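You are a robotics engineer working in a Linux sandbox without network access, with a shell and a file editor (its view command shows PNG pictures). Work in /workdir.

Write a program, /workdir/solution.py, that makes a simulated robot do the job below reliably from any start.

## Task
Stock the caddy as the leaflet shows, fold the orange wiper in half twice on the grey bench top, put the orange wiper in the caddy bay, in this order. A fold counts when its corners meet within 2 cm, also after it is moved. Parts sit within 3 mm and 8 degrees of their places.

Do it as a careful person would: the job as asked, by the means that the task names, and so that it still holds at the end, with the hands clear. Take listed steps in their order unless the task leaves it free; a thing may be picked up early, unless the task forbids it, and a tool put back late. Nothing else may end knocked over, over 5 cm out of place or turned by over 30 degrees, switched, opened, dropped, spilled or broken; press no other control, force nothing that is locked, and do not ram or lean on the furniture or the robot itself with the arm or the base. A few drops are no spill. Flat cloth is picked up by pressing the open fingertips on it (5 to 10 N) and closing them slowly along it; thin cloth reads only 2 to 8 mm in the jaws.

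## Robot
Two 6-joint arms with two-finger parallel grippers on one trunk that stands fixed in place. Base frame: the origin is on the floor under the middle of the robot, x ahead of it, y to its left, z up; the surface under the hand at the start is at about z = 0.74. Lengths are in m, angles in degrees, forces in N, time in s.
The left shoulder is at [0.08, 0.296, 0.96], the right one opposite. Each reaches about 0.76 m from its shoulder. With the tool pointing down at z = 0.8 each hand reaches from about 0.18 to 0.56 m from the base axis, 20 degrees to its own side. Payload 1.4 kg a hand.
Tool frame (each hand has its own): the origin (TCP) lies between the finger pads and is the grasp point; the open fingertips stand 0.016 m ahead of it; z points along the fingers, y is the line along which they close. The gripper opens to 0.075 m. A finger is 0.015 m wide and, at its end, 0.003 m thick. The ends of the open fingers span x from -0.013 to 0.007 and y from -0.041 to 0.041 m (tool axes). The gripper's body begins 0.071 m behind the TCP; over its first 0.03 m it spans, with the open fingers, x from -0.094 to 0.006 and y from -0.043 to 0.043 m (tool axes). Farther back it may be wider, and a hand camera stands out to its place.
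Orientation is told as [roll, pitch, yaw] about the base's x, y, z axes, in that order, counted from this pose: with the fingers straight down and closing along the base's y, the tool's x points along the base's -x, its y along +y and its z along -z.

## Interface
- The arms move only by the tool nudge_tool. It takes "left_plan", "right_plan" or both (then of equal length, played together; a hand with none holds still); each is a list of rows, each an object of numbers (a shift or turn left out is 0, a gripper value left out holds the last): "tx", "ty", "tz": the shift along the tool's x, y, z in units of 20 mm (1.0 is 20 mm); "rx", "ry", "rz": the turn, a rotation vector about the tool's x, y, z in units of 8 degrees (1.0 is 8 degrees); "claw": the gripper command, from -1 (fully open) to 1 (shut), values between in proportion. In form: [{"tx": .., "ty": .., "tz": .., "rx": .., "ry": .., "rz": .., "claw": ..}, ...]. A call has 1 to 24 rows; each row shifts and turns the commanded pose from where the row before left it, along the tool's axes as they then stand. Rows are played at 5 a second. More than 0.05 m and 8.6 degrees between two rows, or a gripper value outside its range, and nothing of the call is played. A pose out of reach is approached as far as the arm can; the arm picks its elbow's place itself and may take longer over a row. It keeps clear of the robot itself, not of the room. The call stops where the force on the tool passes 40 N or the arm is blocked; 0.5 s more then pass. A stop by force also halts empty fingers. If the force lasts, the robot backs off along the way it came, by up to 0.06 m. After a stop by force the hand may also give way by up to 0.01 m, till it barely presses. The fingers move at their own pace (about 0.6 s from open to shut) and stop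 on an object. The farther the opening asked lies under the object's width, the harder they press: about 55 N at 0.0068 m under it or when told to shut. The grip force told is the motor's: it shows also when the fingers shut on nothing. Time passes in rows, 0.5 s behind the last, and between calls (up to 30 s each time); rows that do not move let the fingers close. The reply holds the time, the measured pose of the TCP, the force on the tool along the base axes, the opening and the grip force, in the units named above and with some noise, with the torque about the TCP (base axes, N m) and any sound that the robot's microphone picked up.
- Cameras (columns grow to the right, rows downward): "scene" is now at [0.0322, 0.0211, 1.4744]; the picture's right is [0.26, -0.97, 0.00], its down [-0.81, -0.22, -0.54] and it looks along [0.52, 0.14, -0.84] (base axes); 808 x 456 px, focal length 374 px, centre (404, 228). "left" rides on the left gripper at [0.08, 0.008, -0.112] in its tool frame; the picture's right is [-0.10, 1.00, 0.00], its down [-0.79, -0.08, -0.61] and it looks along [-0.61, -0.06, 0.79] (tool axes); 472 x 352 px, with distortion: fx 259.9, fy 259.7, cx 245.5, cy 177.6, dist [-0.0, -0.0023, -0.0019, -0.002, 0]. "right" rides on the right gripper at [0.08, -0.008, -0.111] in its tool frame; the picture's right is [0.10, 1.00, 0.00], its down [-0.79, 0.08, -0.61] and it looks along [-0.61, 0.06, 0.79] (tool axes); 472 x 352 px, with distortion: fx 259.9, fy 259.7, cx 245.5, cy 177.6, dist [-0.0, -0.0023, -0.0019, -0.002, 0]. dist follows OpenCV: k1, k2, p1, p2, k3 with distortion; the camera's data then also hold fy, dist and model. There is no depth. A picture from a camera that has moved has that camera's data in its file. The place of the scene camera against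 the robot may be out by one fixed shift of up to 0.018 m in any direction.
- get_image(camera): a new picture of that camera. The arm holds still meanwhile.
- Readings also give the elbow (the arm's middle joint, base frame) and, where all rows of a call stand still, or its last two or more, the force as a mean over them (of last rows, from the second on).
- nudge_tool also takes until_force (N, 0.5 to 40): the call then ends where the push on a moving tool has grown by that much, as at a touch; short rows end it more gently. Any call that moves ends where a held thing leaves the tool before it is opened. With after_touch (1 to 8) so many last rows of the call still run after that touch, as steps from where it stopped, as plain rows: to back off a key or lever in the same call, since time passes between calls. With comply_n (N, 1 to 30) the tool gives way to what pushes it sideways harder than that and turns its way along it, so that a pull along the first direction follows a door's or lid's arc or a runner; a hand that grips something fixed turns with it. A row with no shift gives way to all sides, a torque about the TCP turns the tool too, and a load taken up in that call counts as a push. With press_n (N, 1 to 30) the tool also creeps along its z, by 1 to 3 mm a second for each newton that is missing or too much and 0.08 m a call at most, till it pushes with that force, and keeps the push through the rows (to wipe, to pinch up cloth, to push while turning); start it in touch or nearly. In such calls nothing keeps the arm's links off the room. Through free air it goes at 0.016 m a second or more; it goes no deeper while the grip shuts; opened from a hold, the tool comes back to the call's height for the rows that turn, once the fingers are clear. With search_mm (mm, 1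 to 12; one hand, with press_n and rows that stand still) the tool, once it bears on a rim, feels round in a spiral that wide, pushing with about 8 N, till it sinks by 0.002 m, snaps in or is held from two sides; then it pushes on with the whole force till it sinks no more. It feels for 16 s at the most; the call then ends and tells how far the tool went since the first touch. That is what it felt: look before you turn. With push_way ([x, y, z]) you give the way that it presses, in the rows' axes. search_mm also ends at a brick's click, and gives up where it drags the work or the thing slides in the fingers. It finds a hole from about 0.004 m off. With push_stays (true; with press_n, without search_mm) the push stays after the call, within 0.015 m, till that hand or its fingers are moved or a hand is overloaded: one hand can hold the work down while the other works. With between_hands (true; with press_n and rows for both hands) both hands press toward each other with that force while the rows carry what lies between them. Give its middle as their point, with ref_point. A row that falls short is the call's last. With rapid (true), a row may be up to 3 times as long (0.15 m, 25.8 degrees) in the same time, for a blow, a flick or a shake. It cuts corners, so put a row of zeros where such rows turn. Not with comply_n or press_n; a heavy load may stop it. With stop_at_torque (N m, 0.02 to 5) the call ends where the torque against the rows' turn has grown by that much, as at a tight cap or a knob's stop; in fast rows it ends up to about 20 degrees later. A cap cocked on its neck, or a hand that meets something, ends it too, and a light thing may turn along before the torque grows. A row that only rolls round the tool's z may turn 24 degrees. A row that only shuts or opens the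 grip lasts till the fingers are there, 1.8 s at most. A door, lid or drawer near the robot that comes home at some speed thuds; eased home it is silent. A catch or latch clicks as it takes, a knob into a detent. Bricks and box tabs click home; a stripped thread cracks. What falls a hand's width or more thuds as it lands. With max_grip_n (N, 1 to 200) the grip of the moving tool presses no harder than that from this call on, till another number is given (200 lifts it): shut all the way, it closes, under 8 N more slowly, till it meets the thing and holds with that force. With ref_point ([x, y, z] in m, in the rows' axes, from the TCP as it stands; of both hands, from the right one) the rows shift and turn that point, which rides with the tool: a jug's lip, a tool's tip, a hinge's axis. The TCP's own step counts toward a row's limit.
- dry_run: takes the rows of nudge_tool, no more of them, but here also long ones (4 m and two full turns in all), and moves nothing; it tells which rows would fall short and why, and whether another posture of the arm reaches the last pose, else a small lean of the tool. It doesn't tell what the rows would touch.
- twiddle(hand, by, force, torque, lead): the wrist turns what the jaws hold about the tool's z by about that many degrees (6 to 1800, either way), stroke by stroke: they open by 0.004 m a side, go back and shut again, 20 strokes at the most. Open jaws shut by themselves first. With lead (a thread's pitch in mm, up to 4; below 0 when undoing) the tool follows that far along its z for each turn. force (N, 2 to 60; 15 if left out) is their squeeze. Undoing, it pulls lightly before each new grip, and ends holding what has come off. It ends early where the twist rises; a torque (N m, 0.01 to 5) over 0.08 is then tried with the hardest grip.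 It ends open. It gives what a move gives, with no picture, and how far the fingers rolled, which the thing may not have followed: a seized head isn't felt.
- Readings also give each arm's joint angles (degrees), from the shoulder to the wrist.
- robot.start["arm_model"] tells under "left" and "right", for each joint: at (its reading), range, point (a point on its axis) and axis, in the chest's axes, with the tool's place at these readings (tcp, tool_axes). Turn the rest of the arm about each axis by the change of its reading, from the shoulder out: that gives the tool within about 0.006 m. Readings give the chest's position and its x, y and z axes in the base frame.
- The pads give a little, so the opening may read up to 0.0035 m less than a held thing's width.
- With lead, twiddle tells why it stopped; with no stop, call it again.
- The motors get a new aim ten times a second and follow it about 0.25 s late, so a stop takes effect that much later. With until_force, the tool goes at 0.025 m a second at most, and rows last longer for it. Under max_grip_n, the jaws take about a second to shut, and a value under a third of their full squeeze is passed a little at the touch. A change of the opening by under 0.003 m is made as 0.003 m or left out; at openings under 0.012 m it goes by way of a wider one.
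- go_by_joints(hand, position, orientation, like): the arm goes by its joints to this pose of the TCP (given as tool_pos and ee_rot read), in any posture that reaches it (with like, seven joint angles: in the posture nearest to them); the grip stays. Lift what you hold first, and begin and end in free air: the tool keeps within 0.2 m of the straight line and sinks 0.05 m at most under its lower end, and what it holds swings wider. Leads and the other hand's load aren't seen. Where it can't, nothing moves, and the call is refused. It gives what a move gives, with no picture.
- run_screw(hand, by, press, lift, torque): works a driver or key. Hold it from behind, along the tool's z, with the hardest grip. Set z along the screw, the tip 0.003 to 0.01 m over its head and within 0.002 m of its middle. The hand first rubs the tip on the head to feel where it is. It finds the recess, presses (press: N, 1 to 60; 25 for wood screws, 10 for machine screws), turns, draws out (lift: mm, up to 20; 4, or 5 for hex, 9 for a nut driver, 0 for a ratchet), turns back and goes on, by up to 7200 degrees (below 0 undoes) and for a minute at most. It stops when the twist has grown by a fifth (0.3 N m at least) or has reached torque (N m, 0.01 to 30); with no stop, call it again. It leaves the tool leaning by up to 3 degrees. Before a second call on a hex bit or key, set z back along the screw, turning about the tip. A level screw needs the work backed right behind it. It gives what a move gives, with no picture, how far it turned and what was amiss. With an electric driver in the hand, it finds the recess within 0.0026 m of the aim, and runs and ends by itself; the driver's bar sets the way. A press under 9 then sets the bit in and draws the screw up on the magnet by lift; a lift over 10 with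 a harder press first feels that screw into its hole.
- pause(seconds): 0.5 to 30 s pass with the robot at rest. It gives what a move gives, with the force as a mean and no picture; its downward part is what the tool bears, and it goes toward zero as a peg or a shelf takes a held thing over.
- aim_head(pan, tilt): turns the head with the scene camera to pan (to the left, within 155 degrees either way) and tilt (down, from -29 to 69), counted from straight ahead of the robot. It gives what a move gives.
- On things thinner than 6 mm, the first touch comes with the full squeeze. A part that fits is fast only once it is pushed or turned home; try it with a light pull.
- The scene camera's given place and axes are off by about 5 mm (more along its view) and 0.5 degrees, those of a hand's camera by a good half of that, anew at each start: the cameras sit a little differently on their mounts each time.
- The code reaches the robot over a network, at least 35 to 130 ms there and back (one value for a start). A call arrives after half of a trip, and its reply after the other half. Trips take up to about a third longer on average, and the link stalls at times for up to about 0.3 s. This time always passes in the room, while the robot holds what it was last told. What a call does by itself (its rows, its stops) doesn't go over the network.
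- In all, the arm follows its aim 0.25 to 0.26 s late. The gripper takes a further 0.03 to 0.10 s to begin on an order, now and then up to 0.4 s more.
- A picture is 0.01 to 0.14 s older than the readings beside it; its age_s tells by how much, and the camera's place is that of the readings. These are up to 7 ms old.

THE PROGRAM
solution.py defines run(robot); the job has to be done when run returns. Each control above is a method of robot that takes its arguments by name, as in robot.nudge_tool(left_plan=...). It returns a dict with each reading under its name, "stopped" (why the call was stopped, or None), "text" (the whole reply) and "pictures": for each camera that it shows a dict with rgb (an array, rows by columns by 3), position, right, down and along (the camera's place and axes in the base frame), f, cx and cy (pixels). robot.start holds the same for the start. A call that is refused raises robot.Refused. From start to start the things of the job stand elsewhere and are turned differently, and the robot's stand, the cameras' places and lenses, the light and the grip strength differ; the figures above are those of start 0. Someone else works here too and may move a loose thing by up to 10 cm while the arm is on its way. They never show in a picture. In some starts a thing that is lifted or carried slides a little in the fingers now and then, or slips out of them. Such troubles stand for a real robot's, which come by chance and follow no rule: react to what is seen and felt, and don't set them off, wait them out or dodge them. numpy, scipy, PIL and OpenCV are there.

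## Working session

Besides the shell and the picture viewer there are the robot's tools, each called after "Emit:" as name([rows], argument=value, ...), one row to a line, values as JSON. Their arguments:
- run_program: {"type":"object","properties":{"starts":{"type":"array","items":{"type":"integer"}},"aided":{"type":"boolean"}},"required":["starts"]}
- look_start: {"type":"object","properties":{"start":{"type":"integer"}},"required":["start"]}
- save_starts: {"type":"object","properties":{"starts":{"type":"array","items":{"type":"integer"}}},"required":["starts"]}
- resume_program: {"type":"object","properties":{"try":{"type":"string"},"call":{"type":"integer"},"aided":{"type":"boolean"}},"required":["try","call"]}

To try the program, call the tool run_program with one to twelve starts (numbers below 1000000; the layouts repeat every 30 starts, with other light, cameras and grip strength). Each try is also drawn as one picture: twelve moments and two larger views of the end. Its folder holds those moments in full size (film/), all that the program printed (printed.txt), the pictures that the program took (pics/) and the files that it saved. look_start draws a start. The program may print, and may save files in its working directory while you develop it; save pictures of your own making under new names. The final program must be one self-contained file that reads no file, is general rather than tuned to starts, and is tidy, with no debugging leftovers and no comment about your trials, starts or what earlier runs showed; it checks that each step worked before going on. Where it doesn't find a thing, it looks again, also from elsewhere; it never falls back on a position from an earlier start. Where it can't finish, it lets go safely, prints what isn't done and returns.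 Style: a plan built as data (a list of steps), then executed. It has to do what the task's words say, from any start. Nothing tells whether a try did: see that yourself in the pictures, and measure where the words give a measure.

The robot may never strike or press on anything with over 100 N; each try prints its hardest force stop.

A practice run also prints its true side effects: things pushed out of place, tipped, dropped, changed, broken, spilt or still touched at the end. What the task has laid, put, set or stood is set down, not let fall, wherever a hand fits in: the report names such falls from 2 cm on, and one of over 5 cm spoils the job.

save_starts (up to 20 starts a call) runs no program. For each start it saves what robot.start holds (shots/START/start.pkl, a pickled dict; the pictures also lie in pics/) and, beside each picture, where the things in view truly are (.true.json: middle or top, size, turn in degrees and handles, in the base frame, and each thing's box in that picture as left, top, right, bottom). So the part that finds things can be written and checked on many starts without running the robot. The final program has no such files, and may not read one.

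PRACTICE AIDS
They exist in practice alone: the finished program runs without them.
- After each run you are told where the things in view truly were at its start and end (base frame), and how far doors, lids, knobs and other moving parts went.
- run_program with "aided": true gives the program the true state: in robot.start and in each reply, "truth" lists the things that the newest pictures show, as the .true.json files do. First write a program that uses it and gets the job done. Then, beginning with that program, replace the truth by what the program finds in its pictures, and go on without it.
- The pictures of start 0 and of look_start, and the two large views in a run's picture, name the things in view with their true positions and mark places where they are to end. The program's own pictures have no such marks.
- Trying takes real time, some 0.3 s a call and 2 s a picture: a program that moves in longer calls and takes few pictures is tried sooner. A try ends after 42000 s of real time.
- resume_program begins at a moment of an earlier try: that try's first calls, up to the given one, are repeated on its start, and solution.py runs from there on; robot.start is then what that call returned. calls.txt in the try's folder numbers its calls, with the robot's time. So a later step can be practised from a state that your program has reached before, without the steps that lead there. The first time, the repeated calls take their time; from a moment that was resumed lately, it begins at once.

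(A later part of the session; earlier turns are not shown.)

View /workdir/view/v.png

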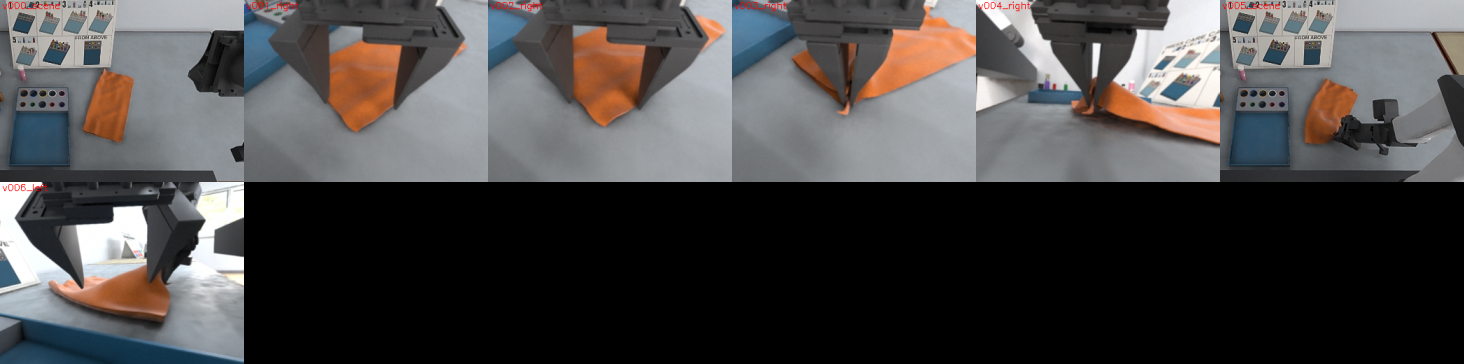

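```bash
cd /workdir/dev && python3 - <<'EOF'
s=open('src/66_folding.py').read()
s=s.replace("unit(along - inward), 0.074, depth, diagonal)","unit(along - inward), 0.074, facing=diagonal)")
s=s.replace('''return at_tip(self.held(hand, 0.018).place, tool_axes''','''return at_tip(self.astride(hand).place + 0.012 * UP, tool_axes''').replace("heading_of(self.ways[hand][0]), 52))","heading_of(self.ways[hand][0]), 48))")
a=s.index('def take_hem'); b=s.index('def fold_in_half')
s=s[:a]+'''def take_hem(rig, room, hem):
    """Gather the corners of a hem, one after the other, and turn the hands to face each other."""
    for hand in ("right", "left"):
        hem = hem.seen_in([rig.look("scene")], 0.05, [hand])[0]
        beside = balls_at(other(hand), rig.arms[other(hand)].pose, rig.arms[other(hand)].opening)
        holds = choose_holds(room, {hand: [hem.astride(hand)]}, beside)
        hover_over(rig, room, holds, 0.04)
        if not hem.seen_in([rig.look("scene"), rig.look(hand)], 0.018, [hand])[1]:
            dbg("a corner of the wiper is not where it was")
        close_on(rig, holds, 0.008)
        waiting = hem.waiting(hand)
        lead_wiper(rig, room, {hand: line(tips(rig)[hand], tip_of(waiting), 3)}, {hand: waiting[:3, :3]})
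        rig.look(hand); W('taken')  #dbg


'''+s[b:]
open('src/66_folding.py','w').write(s)
s=open('src/60_wiper.py').read().replace("abs(corner.angle - 90) < 20","abs(corner.angle - 90) < 30");open('src/60_wiper.py','w').write(s)
EOF
python3 build.py c31.py 25
```

```text
(no output)
```

Emit:
resume_program(try="069_start25", call=182, aided=true)

```text
start 25: the program ran to its end; ended at 349 s after 16 calls; force stops 0; side effects: press wiper is still touched; picture: runs/071_start25/film.png
truly, at the start (base frame, m): oil bottle middle [0.507, 0.265, 0.784], turned -85.0 degrees; spirit bottle middle [0.41, 0.229, 0.778], turned -69.0 degrees; grease pot middle [0.462, 0.385, 0.764], turned 4.0 degrees; polish bottle middle [0.58, 0.252, 0.774], turned -128.0 degrees; swab tube middle [0.555, 0.142, 0.78], turned 46.0 degrees; brass brush middle [0.453, 0.217, 0.781], turned -90.0 degrees; go gauge middle [0.301, 0.254, 0.773], turned -85.0 degrees; loupe middle [0.197, 0.29, 0.761], turned 62.0 degrees; no-go gauge middle [0.254, 0.328, 0.773], turned -67.0 degrees; bristle brush middle [0.225, 0.215, 0.781], turned -93.0 degrees; orange wiper middle [0.373, -0.197, 0.763], its own corners [[0.375, -0.222, 0.741], [0.304, -0.263, 0.741], [0.411, -0.177, 0.748], [0.425, -0.092, 0.741]], 23% lying open; grey bench top top [0.498, -0.16, 0.74], turned -90.0 degrees; caddy bay top [0.298, 0.055, 0.744], turned -90.0 degrees; care caddy middle [0.348, 0.055, 0.752], turned -90.0 degrees; leaflet middle [0.707, -0.02, 0.873], turned -88.0 degrees
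truly, at the end (base frame, m): oil bottle middle [0.507, 0.265, 0.784], turned -85.0 degrees; spirit bottle middle [0.41, 0.229, 0.778], turned -69.0 degrees; grease pot middle [0.462, 0.385, 0.764], turned 4.0 degrees; polish bottle middle [0.58, 0.252, 0.774], turned -128.0 degrees; swab tube middle [0.555, 0.142, 0.78], turned 46.0 degrees; brass brush middle [0.453, 0.217, 0.781], turned -90.0 degrees; go gauge middle [0.301, 0.254, 0.773], turned -85.0 degrees; loupe middle [0.197, 0.29, 0.761], turned 62.0 degrees; no-go gauge middle [0.254, 0.328, 0.773], turned -67.0 degrees; bristle brush middle [0.225, 0.215, 0.781], turned -93.0 degrees; orange wiper middle [0.405, -0.206, 0.751], its own corners [[0.5, -0.327, 0.741], [0.522, -0.309, 0.747], [0.292, -0.238, 0.749], [0.292, -0.235, 0.765]], 42% lying open; grey bench top top [0.498, -0.16, 0.74], turned -90.0 degrees; caddy bay top [0.298, 0.055, 0.744], turned -90.0 degrees; care caddy middle [0.348, 0.055, 0.752], turned -90.0 degrees
```

```bash
cd /workdir/dev && X='] tips\|] end\|ways round\|strip' ./L.sh 071_start25 6 0.7
```

```text
[c1 t325.5] misfit [0.2986 0.1393 0.3002 0.1467] 0.0064 -0.0089 0.0028
[c1 t325.5] misfit 0.008239088861101529
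[c1 t325.5] chosen 6.5 [(-100, 40, ([ 0.3055, -0.133 ])), (80, 45, ([ 0.2899, -0.2216]))]
[c2 t325.5] seen 1 [(([ 0.2768, -0.2278]), 93, ([0.292, 0.136]), (0.004))]
[c2 t325.5] hem {'left': ([ 0.3218, -0.0896,  0.742 ]), 'right': ([ 0.2768, -0.2278,  0.742 ])} ['right']
[c2 t325.5] chosen 0.0 [(26, 0, ([ 0.2983, -0.2172]))]
[c5 t331.1] seen 2 []
[c5 t331.1] seen 3 [(([ 0.2781, -0.2235]), 93, ([0.068, 0.064]), (0.004))]
[c5 t331.1] hem {'left': ([ 0.3218, -0.0896,  0.742 ]), 'right': ([ 0.2781, -0.2235,  0.742 ])} ['right']
[c9 t336.1] touch {'right': (([0.4, 0.4, 1.1]), ([0.2, 0.1, 7.3]))}
[c12 t344.6] closed [0.003]
[c12 t344.6] wiper closed [[0.532, -0.331, 0.741], [0.552, -0.313, 0.747], [0.288, -0.222, 0.756], [0.301, -0.218, 0.765]] 0.46 0.77 sides [0.258 0.028 0.279 0.016]
[c15 t349.0] wiper taken [[0.5, -0.327, 0.741], [0.522, -0.309, 0.747], [0.292, -0.238, 0.749], [0.292, -0.235, 0.765]] 0.42 0.789 sides [0.229 0.029 0.241 0.016]
[c16 t349.0] seen 7 [(([ 0.2826, -0.1144]), 92, ([0.1  , 0.116]), (0.003))]
[c16 t349.0] hem {'left': ([ 0.2826, -0.1144,  0.742 ]), 'right': ([ 0.2768, -0.2278,  0.742 ])} ['left']
[c16 t349.0] aceback (most recent call last):
  File "solution.py", line 2025, in run
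    try: _run(Rec(robot))
         ~~~~^^^^^^^^^^^^
  File "solution.py", line 2021, in run
    fold_second(rig,room,o); o=survey(rig,'square'); dbg('misfit',o.misfit(HALF_SIDE,HALF_SIDE))
  File "solution.py", line 1950, in fold_second
    fold_in_half(rig, room, hem_toward(outline, 165), folding_end(room, False))
  File "solution.py", line 1886, in fold_in_half
    take_hem(rig, room, hem)
  File "solution.py", line 1873, in take_hem
    holds = choose_holds(room, {hand: [hem.astride(hand)]}, beside)
  File "solution.py", line 1534, in choose_holds
    raise Trouble("the hands cannot take the wiper where it lies")
<run_path>.Trouble: the hands cannot take the wiper where it lies
```

View /workdir/view/v.png

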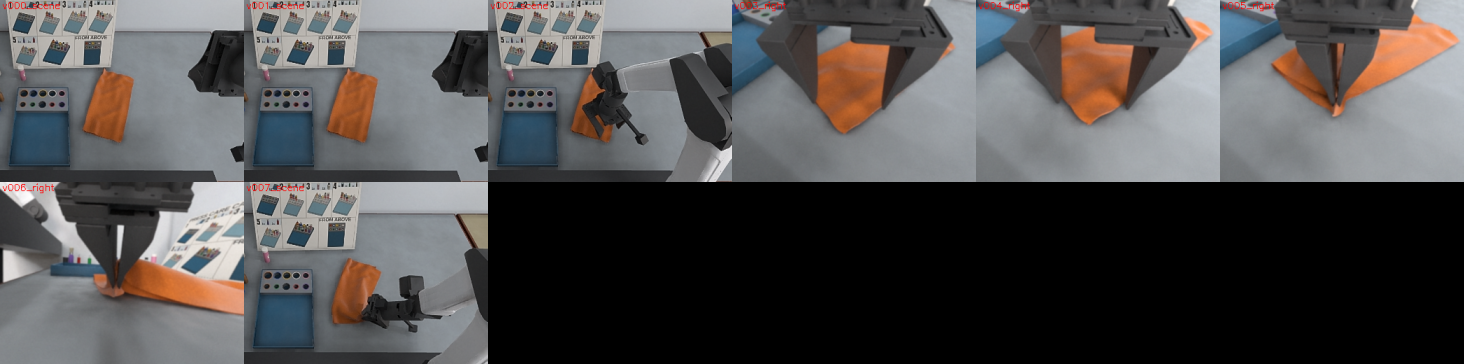

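```bash
cd /workdir/dev && python3 - <<'EOF'
s=open('src/66_folding.py').read()
a=s.index('    def waiting(self'); b=s.index('    def holds(self')
s=s[:a]+'''    def waiting(self):
        """The pose of the right hand that has drawn the hem taut and leans out of the left hand's way."""
        along = self.ways["right"][0]
        return at_tip(self.astride("right").place - 0.035 * along + 0.04 * UP, tool_axes(heading_of(along) - 10, 58))

    def drawn(self):
        """The hem as it is expected while the right hand is waiting."""
        along, inward = self.ways["left"]
        return Hem({**self.corners, "left": self.corners["left"] + 0.05 * along - 0.01 * inward}, self.ways)

'''+s[b:]
a=s.index('def take_hem'); b=s.index('def fold_in_half')
s=s[:a]+'''def gather(rig, room, hem, hand):
    beside = rig.arms[other(hand)]
    holds = choose_holds(room, {hand: [hem.astride(hand)]}, balls_at(beside.hand, beside.pose, beside.opening))
    hover_over(rig, room, holds, 0.04)
    if not hem.seen_in([rig.look("scene"), rig.look(hand)], 0.018, [hand])[1]:
        dbg("a corner of the wiper is not where it was")
    close_on(rig, holds, 0.008)


def take_hem(rig, room, hem):
    """Gather the corners of a hem, one after the other."""
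    gather(rig, room, hem, "right")
    waiting = hem.waiting()
    lead_wiper(rig, room, {"right": line(tips(rig)["right"], tip_of(waiting), 4)}, {"right": waiting[:3, :3]})
    rig.look('right'); W('taken')  #dbg
    gather(rig, room, hem.drawn().seen_in([rig.look("scene")], 0.05, ["left"])[0], "left")


'''+s[b:]
s=s.replace('end.waiting("right")','end.waiting()').replace('[end.astride("left")]','[end.drawn().astride("left")]')
open('src/66_folding.py','w').write(s)
EOF
python3 build.py c31.py 25
```

```text
(no output)
```

Emit:
resume_program(try="069_start25", call=182, aided=true)

```text
start 25: the program ran to its end; ended at 364 s after 26 calls; force stops 0; side effects: press wiper is still touched; picture: runs/072_start25/film.png
truly, at the start (base frame, m): oil bottle middle [0.507, 0.265, 0.784], turned -85.0 degrees; spirit bottle middle [0.41, 0.229, 0.778], turned -69.0 degrees; grease pot middle [0.462, 0.385, 0.764], turned 4.0 degrees; polish bottle middle [0.58, 0.252, 0.774], turned -128.0 degrees; swab tube middle [0.555, 0.142, 0.78], turned 46.0 degrees; brass brush middle [0.453, 0.217, 0.781], turned -90.0 degrees; go gauge middle [0.301, 0.254, 0.773], turned -85.0 degrees; loupe middle [0.197, 0.29, 0.761], turned 62.0 degrees; no-go gauge middle [0.254, 0.328, 0.773], turned -67.0 degrees; bristle brush middle [0.225, 0.215, 0.781], turned -93.0 degrees; orange wiper middle [0.373, -0.197, 0.763], its own corners [[0.375, -0.222, 0.741], [0.304, -0.263, 0.741], [0.411, -0.177, 0.748], [0.425, -0.092, 0.741]], 23% lying open; grey bench top top [0.498, -0.16, 0.74], turned -90.0 degrees; caddy bay top [0.298, 0.055, 0.744], turned -90.0 degrees; care caddy middle [0.348, 0.055, 0.752], turned -90.0 degrees; leaflet middle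 [0.707, -0.02, 0.873], turned -88.0 degrees
truly, at the end (base frame, m): oil bottle middle [0.507, 0.265, 0.784], turned -85.0 degrees; grease pot middle [0.462, 0.385, 0.764], turned 4.0 degrees; polish bottle middle [0.58, 0.252, 0.774], turned -128.0 degrees; swab tube middle [0.555, 0.142, 0.78], turned 46.0 degrees; go gauge middle [0.301, 0.254, 0.773], turned -85.0 degrees; loupe middle [0.197, 0.29, 0.761], turned 62.0 degrees; no-go gauge middle [0.254, 0.328, 0.773], turned -67.0 degrees; bristle brush middle [0.225, 0.215, 0.781], turned -93.0 degrees; orange wiper middle [0.397, -0.229, 0.763], its own corners [[0.511, -0.326, 0.741], [0.527, -0.306, 0.747], [0.281, -0.271, 0.787], [0.278, -0.272, 0.791]], 39% lying open; grey bench top top [0.498, -0.16, 0.74], turned -90.0 degrees; caddy bay top [0.298, 0.055, 0.744], turned -90.0 degrees; care caddy middle [0.348, 0.055, 0.752], turned -90.0 degrees; leaflet middle [0.707, -0.02, 0.873], turned -88.0 degrees
```

```bash
cd /workdir/dev && X='] tips\|] end\|ways round\|strip' ./L.sh 072_start25 6 0.7
```

```text
[c1 t325.5] misfit [0.2987 0.1393 0.3002 0.1467] 0.0064 -0.0089 0.0027
[c1 t325.5] misfit 0.00818575128344834
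[c1 t325.5] chosen 6.5 [(-100, 40, ([ 0.3055, -0.133 ])), (80, 45, ([ 0.2899, -0.2216]))]
[c1 t325.5] chosen 0.0 [(27, 0, ([ 0.2968, -0.218 ]))]
[c4 t331.1] seen 1 []
[c4 t331.1] seen 2 [(([ 0.279 , -0.2246]), 94, ([0.068, 0.064]), (0.003))]
[c4 t331.1] hem {'left': ([ 0.3218, -0.0896,  0.742 ]), 'right': ([ 0.279 , -0.2246,  0.742 ])} ['right']
[c8 t336.1] touch {'right': (([-2.8, -0.8, -0.5]), ([-0.2,  1.2,  5.7]))}
[c11 t342.0] closed [0.0041]
[c11 t342.0] wiper closed [[0.531, -0.33, 0.741], [0.552, -0.313, 0.747], [0.288, -0.221, 0.758], [0.294, -0.22, 0.758]] 0.45 0.773 sides [0.262 0.028 0.28  0.006]
[c14 t346.1] wiper taken [[0.511, -0.326, 0.741], [0.527, -0.306, 0.747], [0.28, -0.271, 0.787], [0.278, -0.272, 0.791]] 0.39 0.825 sides [0.244 0.026 0.253 0.005]
[c15 t346.1] seen 6 []
[c15 t346.1] hem {'left': ([ 0.2965, -0.1339,  0.742 ]), 'right': ([ 0.2754, -0.2287,  0.742 ])} []
[c15 t346.1] chosen 2.0 [(-63, 35, ([ 0.3072, -0.1553]))]
[c18 t351.9] seen 7 []
[c18 t351.9] seen 8 []
[c18 t351.9] hem {'left': ([ 0.2965, -0.1339,  0.742 ]), 'right': ([ 0.2754, -0.2287,  0.742 ])} []
[c18 t351.9] a corner of the wiper is not where it was
[c22 t357.1] touch {'left': (([1.6, 2.1, 0.7]), ([0.4, 1.8, 9.6]))}
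[c25 t362.9] closed [0.0]
[c25 t362.9] wiper closed [[0.511, -0.326, 0.741], [0.527, -0.306, 0.747], [0.281, -0.271, 0.787], [0.278, -0.272, 0.791]] 0.39 0.824 sides [0.244 0.026 0.252 0.005]
[c26 t364.1] urvey(rig,'square'); dbg('misfit',o.misfit(HALF_SIDE,HALF_SIDE))
  File "solution.py", line 1959, in fold_second
    fold_in_half(rig, room, hem_toward(outline, 165), folding_end(room, False))
  File "solution.py", line 1895, in fold_in_half
    take_hem(rig, room, hem)
  File "solution.py", line 1889, in take_hem
    gather(rig, room, hem.drawn().seen_in([rig.look("scene")], 0.05, ["left"])[0], "left")
  File "solution.py", line 1880, in gather
    close_on(rig, holds, 0.008)
  File "solution.py", line 1590, in close_on
    raise Trouble("the fingers did not catch the wiper")
<run_path>.Trouble: the fingers did not catch the wiper
```

View /workdir/view/v.png

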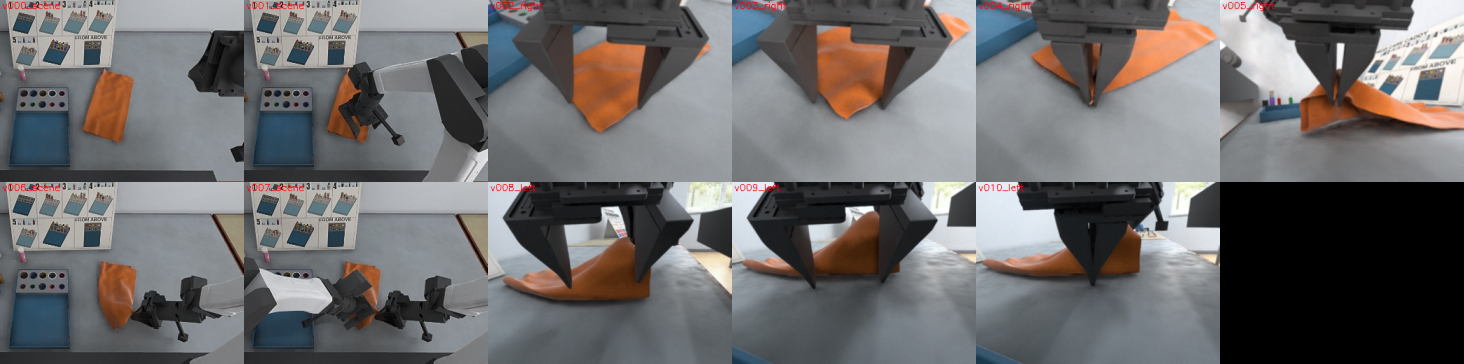

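```bash
cd /workdir/dev && cat > t1.py <<'EOF'
from lib import *
def astride(hem,hand,d,op,skew):
    along,inward=hem.ways[hand]; a=np.radians(45-skew)
    f=np.cos(a)*along+np.sin(a)*inward; w=np.sin(a)*along-np.cos(a)*inward
    return Pinch(at_height(hem.corners[hand]+d*unit(along+inward),BENCH_Z),w,op,facing=f)
hem=Hem.straight({'left':np.array([0.39,-0.11,WIPER_Z]),'right':np.array([0.39,-0.11,WIPER_Z])+HALF_SIDE*level(-105)},level(-15))
for d,op in [(0.024,0.074),(0.024,0.066),(0.02,0.064)]:
  for skew in (0,8,15):
    r=[]
    for lean in (35,40,45,48):
        P={h:astride(hem,h,d,op,skew) for h in SIDE}
        B=[balls_at(h,at_tip(p.place,tool_axes(heading_of(p.facing),lean)),op) for h,p in P.items()]
        r.append(round(1e3*float(balls_apart(*B))))
    print(d,op,skew,r)
for lean in (35,40,45,48,50): 
    m,r=balls_at('left',at_tip(np.array([.39,-.11,BENCH_Z]),tool_axes(-60,lean))); print(lean,round(float((m[:,2]-r)[r>0.0075].min()-BENCH_Z),4),round(float((m[:,2]-r)[r==0.019].min()-BENCH_Z),4))
for cx,cy in [(.348,.055),(.398,.105),(.448,.055),(.448,.205),(.498,.055),(.498,.155)]:
  room=dev_room(pose_of([cx,cy,0])); print('caddy',cx,cy); out=[]
  for hd,x,dy in product((0,-10,-20,-30),(0.29,0.31,0.33,0.35,0.37,0.39,0.41),(0.02,0.05,0.09,0.12)):
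    if x<room.front+0.025: continue
    ac=HALF_SIDE*level(hd-90); c=np.array([x-ac[0],working_corner(room)[1]-dy,WIPER_Z]); e=Hem.straight({'left':c,'right':c+ac},level(hd))
    h,cost=best_holds(room,{k:[astride(e,k,0.022,0.066,8)] for k in SIDE})
    if h: out.append((round(float(cost)),hd,x,dy,[v.lean for v in h.values()]))
  print(len(out),sorted(out)[:9])
EOF
python3 t1.py | sed 's/np.float64//g; s/array//g'; grep -h "out of reach" ../runs/0[3-6]*/moves.txt | grep -o "row [0-9]*: [a-z' ]*;" | sed 's/row [0-9]*//' | sort | uniq -c
```

```text
0.024 0.074 0 [-19, -6, 8, 16]
0.024 0.074 8 [-14, 1, 17, 26]
0.024 0.074 15 [-8, 8, 25, 35]
0.024 0.066 0 [-14, 0, 14, 22]
0.024 0.066 8 [-9, 6, 21, 31]
0.024 0.066 15 [-4, 12, 29, 39]
0.02 0.064 0 [-7, 7, 21, 29]
0.02 0.064 8 [-3, 13, 28, 38]
0.02 0.064 15 [2, 19, 36, 46]
35 0.0422 0.0458
40 0.0334 0.0334
45 0.0206 0.0206
48 0.0128 0.0128
50 0.0075 0.0075
caddy 0.348 0.055
88 [(14, -30, 0.33, 0.12, [45, 45]), (14, -30, 0.35, 0.12, [45, 45]), (14, -20, 0.33, 0.02, [45, 45]), (14, -20, 0.33, 0.12, [45, 45]), (14, -20, 0.35, 0.12, [45, 45]), (14, -20, 0.37, 0.12, [45, 45]), (14, -20, 0.39, 0.12, [45, 45]), (14, -10, 0.33, 0.02, [45, 45]), (14, -10, 0.35, 0.02, [45, 45])]
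caddy 0.398 0.105
100 [(14, -30, 0.35, 0.12, [45, 45]), (14, -30, 0.37, 0.12, [45, 45]), (14, -30, 0.39, 0.12, [45, 45]), (14, -20, 0.33, 0.02, [45, 45]), (14, -20, 0.33, 0.12, [45, 45]), (14, -20, 0.35, 0.02, [45, 45]), (14, -20, 0.35, 0.12, [45, 45]), (14, -20, 0.37, 0.02, [45, 45]), (14, -20, 0.37, 0.12, [45, 45])]
caddy 0.448 0.055
100 [(14, -30, 0.33, 0.12, [45, 45]), (14, -30, 0.35, 0.02, [45, 45]), (14, -30, 0.35, 0.05, [45, 45]), (14, -30, 0.35, 0.12, [45, 45]), (14, -30, 0.37, 0.02, [45, 45]), (14, -30, 0.37, 0.05, [45, 45]), (14, -30, 0.39, 0.02, [45, 45]), (14, -20, 0.33, 0.02, [45, 45]), (14, -20, 0.33, 0.12, [45, 45])]
caddy 0.448 0.205
108 [(14, -30, 0.35, 0.09, [45, 45]), (14, -30, 0.35, 0.12, [45, 45]), (14, -30, 0.37, 0.09, [45, 45]), (14, -30, 0.37, 0.12, [45, 45]), (14, -30, 0.39, 0.09, [45, 45]), (14, -30, 0.39, 0.12, [45, 45]), (14, -30, 0.41, 0.09, [45, 45]), (14, -30, 0.41, 0.12, [45, 45]), (14, -20, 0.33, 0.05, [45, 45])]
caddy 0.498 0.055
58 [(14, -30, 0.35, 0.02, [45, 45]), (14, -30, 0.35, 0.05, [45, 45]), (14, -30, 0.35, 0.12, [45, 45]), (14, -30, 0.37, 0.02, [45, 45]), (14, -30, 0.37, 0.05, [45, 45]), (14, -30, 0.39, 0.02, [45, 45]), (14, -30, 0.41, 0.02, [45, 45]), (14, -20, 0.35, 0.12, [45, 45]), (14, -20, 0.37, 0.02, [45, 45])]
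caddy 0.498 0.155
64 [(14, -30, 0.35, 0.02, [45, 45]), (14, -30, 0.35, 0.12, [45, 45]), (14, -30, 0.37, 0.02, [45, 45]), (14, -30, 0.37, 0.12, [45, 45]), (14, -30, 0.39, 0.02, [45, 45]), (14, -30, 0.39, 0.12, [45, 45]), (14, -30, 0.41, 0.02, [45, 45]), (14, -30, 0.41, 0.12, [45, 45]), (14, -20, 0.35, 0.12, [45, 45])]
      4 : the arm would meet the other arm;
     22 : the arm would meet the robot's body;
```

```bash
cd /workdir/dev && python3 - <<'EOF'
s=open('src/66_folding.py').read()
a=s.index('# How far along its'); b=s.index('@dataclass\nclass Hem')
s=s[:a]+'''# Gathering a corner: how far along its diagonal, the jaws' opening, the hand's angle to the hem.
GATHER, GATHER_OPENING, GATHER_ANGLE = 0.022, 0.066, np.radians(37)
# Where a gathered corner passes while folding: how far ahead of the corner to fold onto, and how high.
HANGING = 0.10, 0.29
DRAWING = (0.095, 0.255), (0.065, 0.225), (0.025, 0.195), (-0.03, 0.18), (-0.085, 0.18)
TURNING = (-0.11, 0.162), (-0.135, 0.137), (-0.135, 0.122), (-0.105, 0.105), (-0.075, 0.08), (-0.045, 0.05)
LANDING = (-0.02, 0.032), (0, 0.018)


'''+s[b:]
a=s.index('    def astride(self'); b=s.index('    def seen_in')
s=s[:a]+'''    def astride(self, hand, up=0.0, angle=GATHER_ANGLE):
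        """The pinch that gathers all plies of a corner."""
        facing, way = [[np.cos(angle), np.sin(angle)], [np.sin(angle), -np.cos(angle)]] @ self.ways[hand]
        return Pinch(at_height(self.corners[hand] + GATHER * unit(self.ways[hand].sum(0)), BENCH_Z + up), way, GATHER_OPENING, facing=facing)

    def pinches(self, up=0.0):
        return {hand: [self.astride(hand, up)] for hand in SIDE}

    def track(self, stations):
        return {hand: [self.astride(hand, up).place - ahead * self.inward for ahead, up in stations] for hand in SIDE}

'''+s[b:]
a=s.index('def gather('); b=s.index('def fold_in_half')
s=s[:a]+'''def take_hem(rig, room, hem):
    """Gather both corners of a hem."""
    holds = choose_holds(room, hem.pinches())
    hover_over(rig, room, holds, 0.04)
    if len(hem.seen_in(rig.look_round(), 0.018)[1]) < 2:
        dbg("a corner of the wiper is not where it was")
    close_on(rig, holds)


'''+s[b:]
s=s.replace("goal.holds(room, 0.006)","choose_holds(room, goal.pinches(0.006))").replace("goal.holds(room, 2 * PLY)","choose_holds(room, goal.pinches(3 * PLY))")
a=s.index('def folding_end'); b=s.index('def fold_first')
s=s[:a]+'''def folding_end(room, with_crease):
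    """Where the near end of the folded wiper leaves the hands most room, also along its long crease if asked."""
    ends, costs = [], []
    for heading, back, aside in product((-10, -20, -30), (0, 0.02, 0.04), (0.02, 0.05)):
        across = HALF_SIDE * level(heading - 90)
        corner = np.array([max(room.front + 0.03, 0.315) + back - across[0], working_corner(room)[1] - aside, WIPER_Z])
        ends.append(Hem.straight({"left": corner, "right": corner + across}, level(heading)))
        costs.append(best_holds(room, ends[-1].pinches())[1] + 50 * (back + aside))
        if with_crease:
            places = {hand: corner + (HALF_SIDE - side * (HALF_SIDE - PLEAT_INSET)) * level(heading) for hand, side in SIDE.items()}
            costs[-1] += best_holds(room, {hand: [Pinch(place, unit(across))] for hand, place in places.items()})[1]
    dbg('end', np.round(costs), ends[np.argmin(costs)].corners)  #dbg
    return ends[np.argmin(costs)]


'''+s[b:]
s=s.replace('''    lay_out(rig, room, choose_holds(room, {hand: [hold.pinch.moved(motion)] for hand, hold in holds.items()}), -across, 0.135)''',
'''    pinches = {hand: hold.pinch.moved(pose_of(-across * PLEAT_OPENING / 2) @ motion) for hand, hold in holds.items()}
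    lay_out(rig, room, choose_holds(room, {hand: [replace(pinch, draw=PLEAT_OPENING / 2)] for hand, pinch in pinches.items()}), -across, 0.135)''')
open('src/66_folding.py','w').write(s)
s=open('src/62_handling.py').read()
s=s.replace('''{hand: line(0.003, hold.pinch.opening, 9) for hand, hold in holds.items()}''','''dict.fromkeys(holds, line(0.003, PLEAT_OPENING, 9))''')
s=s.replace('''shifted(rig.arms[hand].pose, -hold.pinch.way * each / 2)''','''shifted(rig.arms[hand].pose, hold.pinch.at(each) - hold.pinch.at(0))''')
s=s.replace('''"""Set held cloth down and let it spring flat: the inner fingers stay while the outer ones draw away."""''','''"""Set held cloth down and open the fingers the way that they closed, so that it springs flat."""''')
s=s.replace("def best_holds(room, pinches, beside=None):","def best_holds(room, pinches):").replace('''their cost.

    beside holds the balls of the other arm if only one hand is to take hold.
    """''','''their cost."""''').replace("(beside or len(holds) == 2)","len(holds) == 2").replace("balls[0], beside or balls[1]","*balls").replace("pinches, beside=None)","pinches)").replace("pinches, beside)","pinches)")
open('src/62_handling.py','w').write(s)
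EOF
python3 build.py c29.py 25
```

```text
(no output)
```

Emit:
resume_program(try="063_start25", call=154, aided=true)

```text
start 25: the program ran to its end; ended at 280 s after 1 calls; force stops 0; side effects: none; picture: runs/073_start25/film.png
truly, at the start (base frame, m): oil bottle middle [0.507, 0.265, 0.784], turned -85.0 degrees; spirit bottle middle [0.41, 0.229, 0.778], turned -69.0 degrees; grease pot middle [0.462, 0.385, 0.764], turned 4.0 degrees; polish bottle middle [0.58, 0.252, 0.774], turned -128.0 degrees; swab tube middle [0.555, 0.142, 0.78], turned 46.0 degrees; brass brush middle [0.453, 0.217, 0.781], turned -90.0 degrees; go gauge middle [0.301, 0.254, 0.773], turned -85.0 degrees; loupe middle [0.197, 0.29, 0.761], turned 62.0 degrees; no-go gauge middle [0.254, 0.328, 0.773], turned -67.0 degrees; bristle brush middle [0.225, 0.215, 0.781], turned -93.0 degrees; orange wiper middle [0.373, -0.197, 0.763], its own corners [[0.375, -0.222, 0.741], [0.304, -0.263, 0.741], [0.411, -0.177, 0.748], [0.425, -0.092, 0.741]], 23% lying open; grey bench top top [0.498, -0.16, 0.74], turned -90.0 degrees; caddy bay top [0.298, 0.055, 0.744], turned -90.0 degrees; care caddy middle [0.348, 0.055, 0.752], turned -90.0 degrees; leaflet middle [0.707, -0.02, 0.873], turned -88.0 degrees
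truly, at the end (base frame, m): oil bottle middle [0.507, 0.265, 0.784], turned -85.0 degrees; spirit bottle middle [0.41, 0.229, 0.778], turned -69.0 degrees; grease pot middle [0.462, 0.385, 0.764], turned 4.0 degrees; polish bottle middle [0.58, 0.252, 0.774], turned -128.0 degrees; swab tube middle [0.555, 0.142, 0.78], turned 46.0 degrees; brass brush middle [0.453, 0.217, 0.781], turned -90.0 degrees; go gauge middle [0.301, 0.254, 0.773], turned -85.0 degrees; loupe middle [0.197, 0.29, 0.761], turned 62.0 degrees; no-go gauge middle [0.254, 0.328, 0.773], turned -67.0 degrees; bristle brush middle [0.225, 0.215, 0.781], turned -93.0 degrees; orange wiper middle [0.399, -0.232, 0.742], its own corners [[0.274, -0.385, 0.741], [0.548, -0.372, 0.741], [0.534, -0.081, 0.744], [0.257, -0.104, 0.741]], 97% lying open; grey bench top top [0.498, -0.16, 0.74], turned -90.0 degrees; caddy bay top [0.298, 0.055, 0.744], turned -90.0 degrees
```

```bash
cd /workdir/dev && X='] tips\|ways round\|flat' ./L.sh 073_start25 6 0.7 12
```

```text
[c1 t280.3] misfit [0.2697 0.2948 0.3    0.2962] 0.0058 -0.0096 0.0136
[c1 t280.3] end [215. 218. 216. 219. 217. 220. 221. 223. 216. 219. 227. 229. 401. 402. 402. 404. 403. 404.] {'left': ([ 0.3404, -0.1054,  0.742 ]), 'right': ([ 0.315 , -0.2492,  0.742 ])}
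[c1 t280.3] un(Rec(robot))
         ~~~~^^^^^^^^^^^^
  File "solution.py", line 1999, in run
    fold_first(rig,room,o); park(rig,room); o=survey(rig,'strip'); dbg('misfit',o.misfit(WIPER_SIDE,HALF_SIDE))
  File "solution.py", line 1906, in fold_first
    holds = holds_for_move(room, {hand: Pinch(crease.corners[hand] + PLEAT_INSET * along, inward)
                                  for hand, (along, inward) in crease.ways.items()}, dict.fromkeys(SIDE, motion))
  File "solution.py", line 1544, in holds_for_move
    choose_holds(room, {hand: [pinch.moved(motions[hand])] for hand, pinch in faced.items()})
  File "solution.py", line 1531, in choose_holds
    raise Trouble("the hands cannot take the wiper where it lies")
<run_path>.Trouble: the hands cannot take the wiper where it lies
Traceback (most recent call last):
  File "/workdir/dev/mv.py", line 12, in <module>
    ims+=[vimg(f) for f in fs]; ims+=[ims[0]*0]*(-len(ims)%cols)
                                      ~~~^^^
IndexError: list index out of range
```

View /workdir/view/v.png

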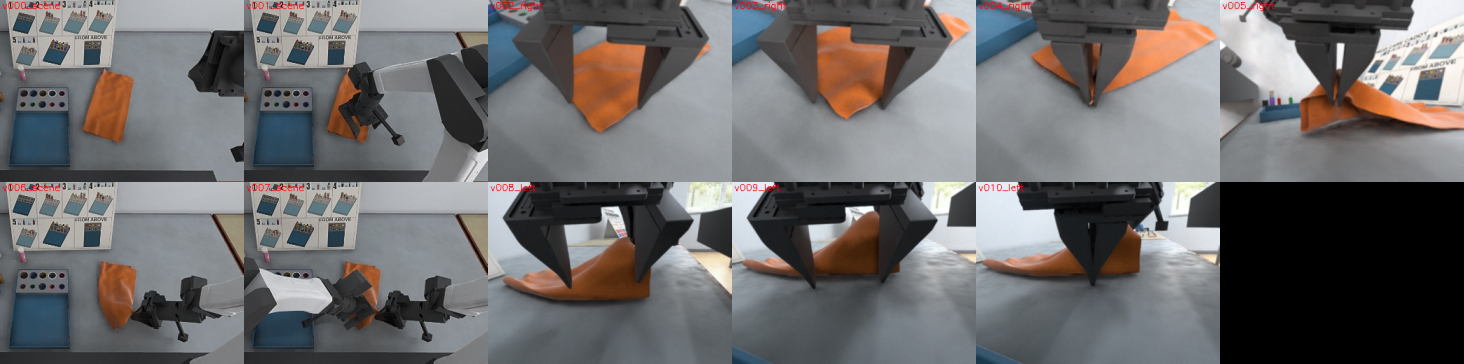

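```bash
cd /workdir/dev && cat > rooms.py <<'EOF'
from lib import *
import lib,json,glob
def truth(n):
    t={}
    for f in glob.glob(f'../shots/{n}/pics/000_*.true.json'): t.update({x['name']:x for x in json.load(open(f))['things']})
    return t
CX={25:(.348,.055),22:(.398,.055),**dict.fromkeys((1,19,26),(.398,.105)),**dict.fromkeys((2,9,14,15,16,28),(.448,.055)),**dict.fromkeys((4,11,12,13,21),(.448,.105)),0:(.448,.155),20:(.448,.155),5:(.448,.205),7:(.448,.205),**dict.fromkeys((10,17,23,24,27),(.498,.055)),**dict.fromkeys((3,8,18),(.498,.105)),6:(.498,.155),29:(.498,.155)}
def room_of(n,stocked=True):
    t=truth(n); lib._D.truth={k:v for k,v in t.items() if k=='leaflet' or not stocked}
    if 'leaflet' not in t: lib._D.truth['leaflet']=dict(centre=[CX[n][0]+0.295,CX[n][1]-0.1],yaw=-90)
    return dev_room(pose_of([*CX[n],0]))
EOF
sed -i 's/product((-10, -20, -30), (0, 0.02, 0.04), (0.02, 0.05))/product((-10, -20, -30), (0, 0.02, 0.04), (0.02, 0.05, 0.085, 0.12))/' src/66_folding.py; python3 build.py c29.py 25
cat > t1.py <<'EOF'
from rooms import *
lib.dbg=lambda *a: lib.__dict__.update(LAST=a)
for n in (25,22,1,19,26,2,28,4,0,5,10,17,3,6):
    room=room_of(n); r=[]
    for wc in (True,False):
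        e=folding_end(room,wc); r+=[np.round(e.corners['right'][:2],3),round(heading_of(e.inward)),lib.LAST[1].min(),int((lib.LAST[1]<40).sum())]
    print(n,CX[n],'leaflet' in truth(n),np.round(room.leaflet[:2,3],2),*r)
EOF
python3 t1.py
```

```text
25 (0.348, 0.055) True [ 0.61 -0.02] [ 0.315 -0.342] -20 25.0 9 [ 0.315 -0.249] -10 15.0 27
22 (0.398, 0.055) False [ 0.6  -0.05] [ 0.335 -0.331] -30 26.0 4 [ 0.315 -0.249] -10 15.0 35
1 (0.398, 0.105) False [0.6 0. ] [ 0.335 -0.281] -30 26.0 4 [ 0.335 -0.199] -10 16.0 34
19 (0.398, 0.105) False [0.6 0. ] [ 0.335 -0.281] -30 26.0 4 [ 0.335 -0.199] -10 16.0 34
26 (0.398, 0.105) False [0.6 0. ] [ 0.335 -0.281] -30 26.0 4 [ 0.335 -0.199] -10 16.0 34
2 (0.448, 0.055) False [ 0.65 -0.05] [ 0.315 -0.242] -20 25.0 20 [ 0.335 -0.242] -20 16.0 35
28 (0.448, 0.055) True [0.65 0.05] [ 0.335 -0.231] -30 21.0 28 [ 0.335 -0.242] -20 16.0 35
4 (0.448, 0.105) False [0.65 0.  ] [ 0.315 -0.299] -10 25.0 19 [ 0.335 -0.192] -20 16.0 34
0 (0.448, 0.155) False [0.65 0.05] [ 0.315 -0.264] -10 24.0 19 [ 0.335 -0.157] -20 16.0 32
5 (0.448, 0.205) False [0.65 0.1 ] [ 0.335 -0.176] -30 23.0 29 [ 0.335 -0.194] -10 18.0 34
10 (0.498, 0.055) False [ 0.7  -0.05] [ 0.338 -0.231] -30 19.0 26 [ 0.338 -0.249] -10 15.0 35
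17 (0.498, 0.055) False [ 0.7  -0.05] [ 0.338 -0.231] -30 19.0 26 [ 0.338 -0.249] -10 15.0 35
3 (0.498, 0.105) False [0.7 0. ] [ 0.338 -0.181] -30 19.0 28 [ 0.338 -0.199] -10 15.0 36
6 (0.498, 0.155) False [0.7  0.05] [ 0.338 -0.146] -30 20.0 28 [ 0.338 -0.164] -10 15.0 36
```

Emit:
resume_program(try="063_start25", call=154, aided=true)

```text
start 25: the program ran to its end; ended at 365 s after 55 calls; force stops 0; side effects: press wiper is still touched; picture: runs/074_start25/film.png
truly, at the start (base frame, m): oil bottle middle [0.507, 0.265, 0.784], turned -85.0 degrees; spirit bottle middle [0.41, 0.229, 0.778], turned -69.0 degrees; grease pot middle [0.462, 0.385, 0.764], turned 4.0 degrees; polish bottle middle [0.58, 0.252, 0.774], turned -128.0 degrees; swab tube middle [0.555, 0.142, 0.78], turned 46.0 degrees; brass brush middle [0.453, 0.217, 0.781], turned -90.0 degrees; go gauge middle [0.301, 0.254, 0.773], turned -85.0 degrees; loupe middle [0.197, 0.29, 0.761], turned 62.0 degrees; no-go gauge middle [0.254, 0.328, 0.773], turned -67.0 degrees; bristle brush middle [0.225, 0.215, 0.781], turned -93.0 degrees; orange wiper middle [0.373, -0.197, 0.763], its own corners [[0.375, -0.222, 0.741], [0.304, -0.263, 0.741], [0.411, -0.177, 0.748], [0.425, -0.092, 0.741]], 23% lying open; grey bench top top [0.498, -0.16, 0.74], turned -90.0 degrees; caddy bay top [0.298, 0.055, 0.744], turned -90.0 degrees; care caddy middle [0.348, 0.055, 0.752], turned -90.0 degrees; leaflet middle [0.707, -0.02, 0.873], turned -88.0 degrees
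truly, at the end (base frame, m): oil bottle middle [0.507, 0.265, 0.784], turned -85.0 degrees; spirit bottle middle [0.41, 0.229, 0.778], turned -69.0 degrees; grease pot middle [0.462, 0.385, 0.764], turned 4.0 degrees; polish bottle middle [0.58, 0.252, 0.774], turned -128.0 degrees; swab tube middle [0.555, 0.142, 0.78], turned 46.0 degrees; brass brush middle [0.453, 0.217, 0.781], turned -90.0 degrees; go gauge middle [0.301, 0.254, 0.773], turned -85.0 degrees; loupe middle [0.197, 0.29, 0.761], turned 62.0 degrees; no-go gauge middle [0.254, 0.328, 0.773], turned -67.0 degrees; bristle brush middle [0.225, 0.215, 0.781], turned -93.0 degrees; orange wiper middle [0.43, -0.135, 0.757], its own corners [[0.331, -0.193, 0.745], [0.322, -0.178, 0.741], [0.452, -0.086, 0.745], [0.369, -0.187, 0.804]], 27% lying open; grey bench top top [0.498, -0.16, 0.74], turned -90.0 degrees; caddy bay top [0.298, 0.055, 0.744], turned -90.0 degrees; care caddy middle [0.348, 0.055, 0.752], turned -90.0 degrees; leaflet middle [0.707, -0.02, 0.873], turned -88.0 degrees
```

```bash
cd /workdir/dev && X='] tips\|ways round\|flat\|] end' ./L.sh 074_start25 6 0.7 11
```

```text
[c1 t280.3] misfit [0.2697 0.2947 0.2999 0.2963] 0.0058 -0.01 0.0137
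[c1 t280.3] chosen 4.3 [(-20, 40, ([ 0.3898, -0.2144])), (-20, 30, ([ 0.6145, -0.2962]))]
[c1 t280.3] chosen 2.1 [(-85, 20, ([ 0.3882, -0.1145])), (-85, 0, ([ 0.4094, -0.3526]))]
[c3 t288.6] seen 1 [(([ 0.2473, -0.0979]), 112, ([0.04 , 0.284]), (0.005)), (([ 0.24  , -0.1066]), 110, ([0.244, 0.04 ]), (0.003))]
[c3 t288.6] seen 1 []
[c4 t288.6] seen 2 [(([ 0.2734, -0.3834]), 95, ([0.056, 0.076]), (0.002))]
[c4 t288.6] seen 2 [(([ 0.5536, -0.3734]), 86, ([0.116, 0.224]), (0.006))]
[c4 t288.6] off right [0.0016 0.0021 0.    ]
[c8 t294.8] touch {'left': (([-1.7,  1. , -0.1]), ([-0.7,  0.3, 10.5])), 'right': (([-2. , -1.1, -2. ]), ([-0.3, -0.3,  7.6]))}
[c14 t300.8] closed [0.0022, 0.0016]
[c14 t300.8] wiper closed [[0.279, -0.39, 0.741], [0.536, -0.372, 0.741], [0.515, -0.079, 0.745], [0.259, -0.102, 0.741]] 0.89 0.756 sides [0.289 0.258 0.294 0.257]
[c15 t302.3] chosen 9.9 [(-20, 40, ([ 0.395 , -0.1968])), (-20, 30, ([ 0.6202, -0.2774]))]
[c18 t309.5] wiper hanging [[0.578, -0.453, 0.768], [0.585, -0.455, 0.776], [0.323, -0.36, 0.757], [0.313, -0.374, 0.778]] 0.13 0.905 sides [0.277 0.011 0.279 0.027]
[c23 t317.9] touch {'left': (([ 0.1, -1.9,  1.4]), ([ 0.6, -0.6,  2.3])), 'right': (([ 1.4,  3.1, -0. ]), ([-2.9,  0.2,  3.6]))}
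[c25 t317.9] wiper placed [[0.597, -0.421, 0.742], [0.605, -0.413, 0.748], [0.329, -0.313, 0.741], [0.329, -0.311, 0.742]] 0.45 0.763 sides [0.29  0.013 0.294 0.002]
[c25 t317.9] placed fold1 err [0.0128 0.0022] all 0.2943
[c28 t320.9] wiper opened [[0.595, -0.421, 0.741], [0.605, -0.413, 0.748], [0.329, -0.313, 0.741], [0.329, -0.311, 0.742]] 0.45 0.763 sides [0.288 0.015 0.294 0.002]
[c28 t320.9] opened fold1 err [0.0146 0.0022] all 0.2943
[c31 t329.3] # strip 0.0413
[c31 t329.3] wiper # strip [[0.595, -0.421, 0.741], [0.605, -0.413, 0.748], [0.329, -0.313, 0.741], [0.329, -0.311, 0.742]] 0.48 0.763 sides [0.288 0.015 0.294 0.002]
[c31 t329.3] # strip fold1 err [0.0146 0.0022] all 0.2943
[c31 t329.3] misfit [0.295  0.1351 0.3005 0.1432] 0.0044 -0.0069 0.008
[c31 t329.3] misfit 0.010885124795604217
[c31 t329.3] chosen 8.6 [(-63, 50, ([ 0.353 , -0.1234])), (43, 45, ([ 0.333 , -0.2366]))]
[c31 t329.3] chosen 32.8 [(-77, 45, ([ 0.3861, -0.2098])), (29, 45, ([ 0.341 , -0.3123]))]
[c35 t337.2] seen 14 []
[c35 t337.2] seen 15 []
[c35 t337.2] seen 13 []
[c35 t337.2] seen 14 []
[c35 t337.2] seen 15 [(([ 0.3308, -0.3102]), 95, ([0.108, 0.176]), (0.0))]
[c35 t337.2] hem {'left': ([ 0.3781, -0.1893,  0.742 ]), 'right': ([ 0.3308, -0.3102,  0.742 ])} ['right']
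[c35 t337.2] a corner of the wiper is not where it was
[c39 t343.3] touch {'left': (([0.3, 1.9, 0.2]), ([-1. ,  2. ,  7.9])), 'right': (([-2.5,  2.3, -1.2]), ([-0.6,  0.7,  4.8]))}
[c44 t349.1] closed [0.0035, 0.0005]
[c44 t349.1] wiper closed [[0.595, -0.42, 0.741], [0.604, -0.413, 0.748], [0.332, -0.301, 0.743], [0.342, -0.309, 0.757]] 0.46 0.765 sides [0.277 0.013 0.294 0.019]
[c47 t355.5] wiper hanging [[0.268, -0.172, 0.76], [0.276, -0.159, 0.753], [0.221, -0.084, 0.937], [0.239, -0.216, 1.049]] 0.12 1.051 sides [0.294 0.017 0.206 0.174]
[c51 t359.5] seen 21 [(([ 0.3589, -0.0527]), 91, ([0.136, 0.124]), (0.005))]
[c51 t359.5] seen 23 [(([ 0.3569, -0.0386]), 107, ([0.044, 0.1  ]), (0.003))]
[c51 t359.5] seen 21 [(([ 0.3046, -0.1779]), 100, ([0.048, 0.128]), (0.005))]
[c51 t359.5] hem {'left': ([ 0.3579, -0.0457,  0.742 ]), 'right': ([ 0.3046, -0.1779,  0.742 ])} ['left', 'right']
[c51 t359.5] wiper top [[0.316, -0.189, 0.745], [0.309, -0.174, 0.741], [0.398, -0.112, 0.832], [0.422, -0.248, 0.935]] 0.23 0.942 sides [0.225 0.017 0.142 0.172]
[c55 t364.3] seen 24 []
[c55 t364.3] seen 25 []
[c55 t364.3] seen 26 []
[c55 t364.3] seen 24 [(([ 0.3187, -0.1823]), 99, ([0.052, 0.132]), (0.005))]
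[c55 t364.3] seen 25 []
[c55 t364.3] seen 26 []
[c55 t364.3] hem {'left': ([ 0.3585, -0.0441,  0.742 ]), 'right': ([ 0.3187, -0.1823,  0.742 ])} ['right']
[c55 t364.3] Traceback (most recent call last):
  File "solution.py", line 2004, in run
    try: _run(Rec(robot))
         ~~~~^^^^^^^^^^^^
  File "solution.py", line 2000, in run
    fold_second(rig,room,o); o=survey(rig,'square'); dbg('misfit',o.misfit(HALF_SIDE,HALF_SIDE))
  File "solution.py", line 1928, in fold_second
    fold_in_half(rig, room, hem_toward(outline, 165), folding_end(room, False))
  File "solution.py", line 1876, in fold_in_half
    holds = choose_holds(room, goal.pinches(3 * PLY))
  File "solution.py", line 1531, in choose_holds
    raise Trouble("the hands cannot take the wiper where it lies")
<run_path>.Trouble: the hands cannot take the wiper where it lies
```

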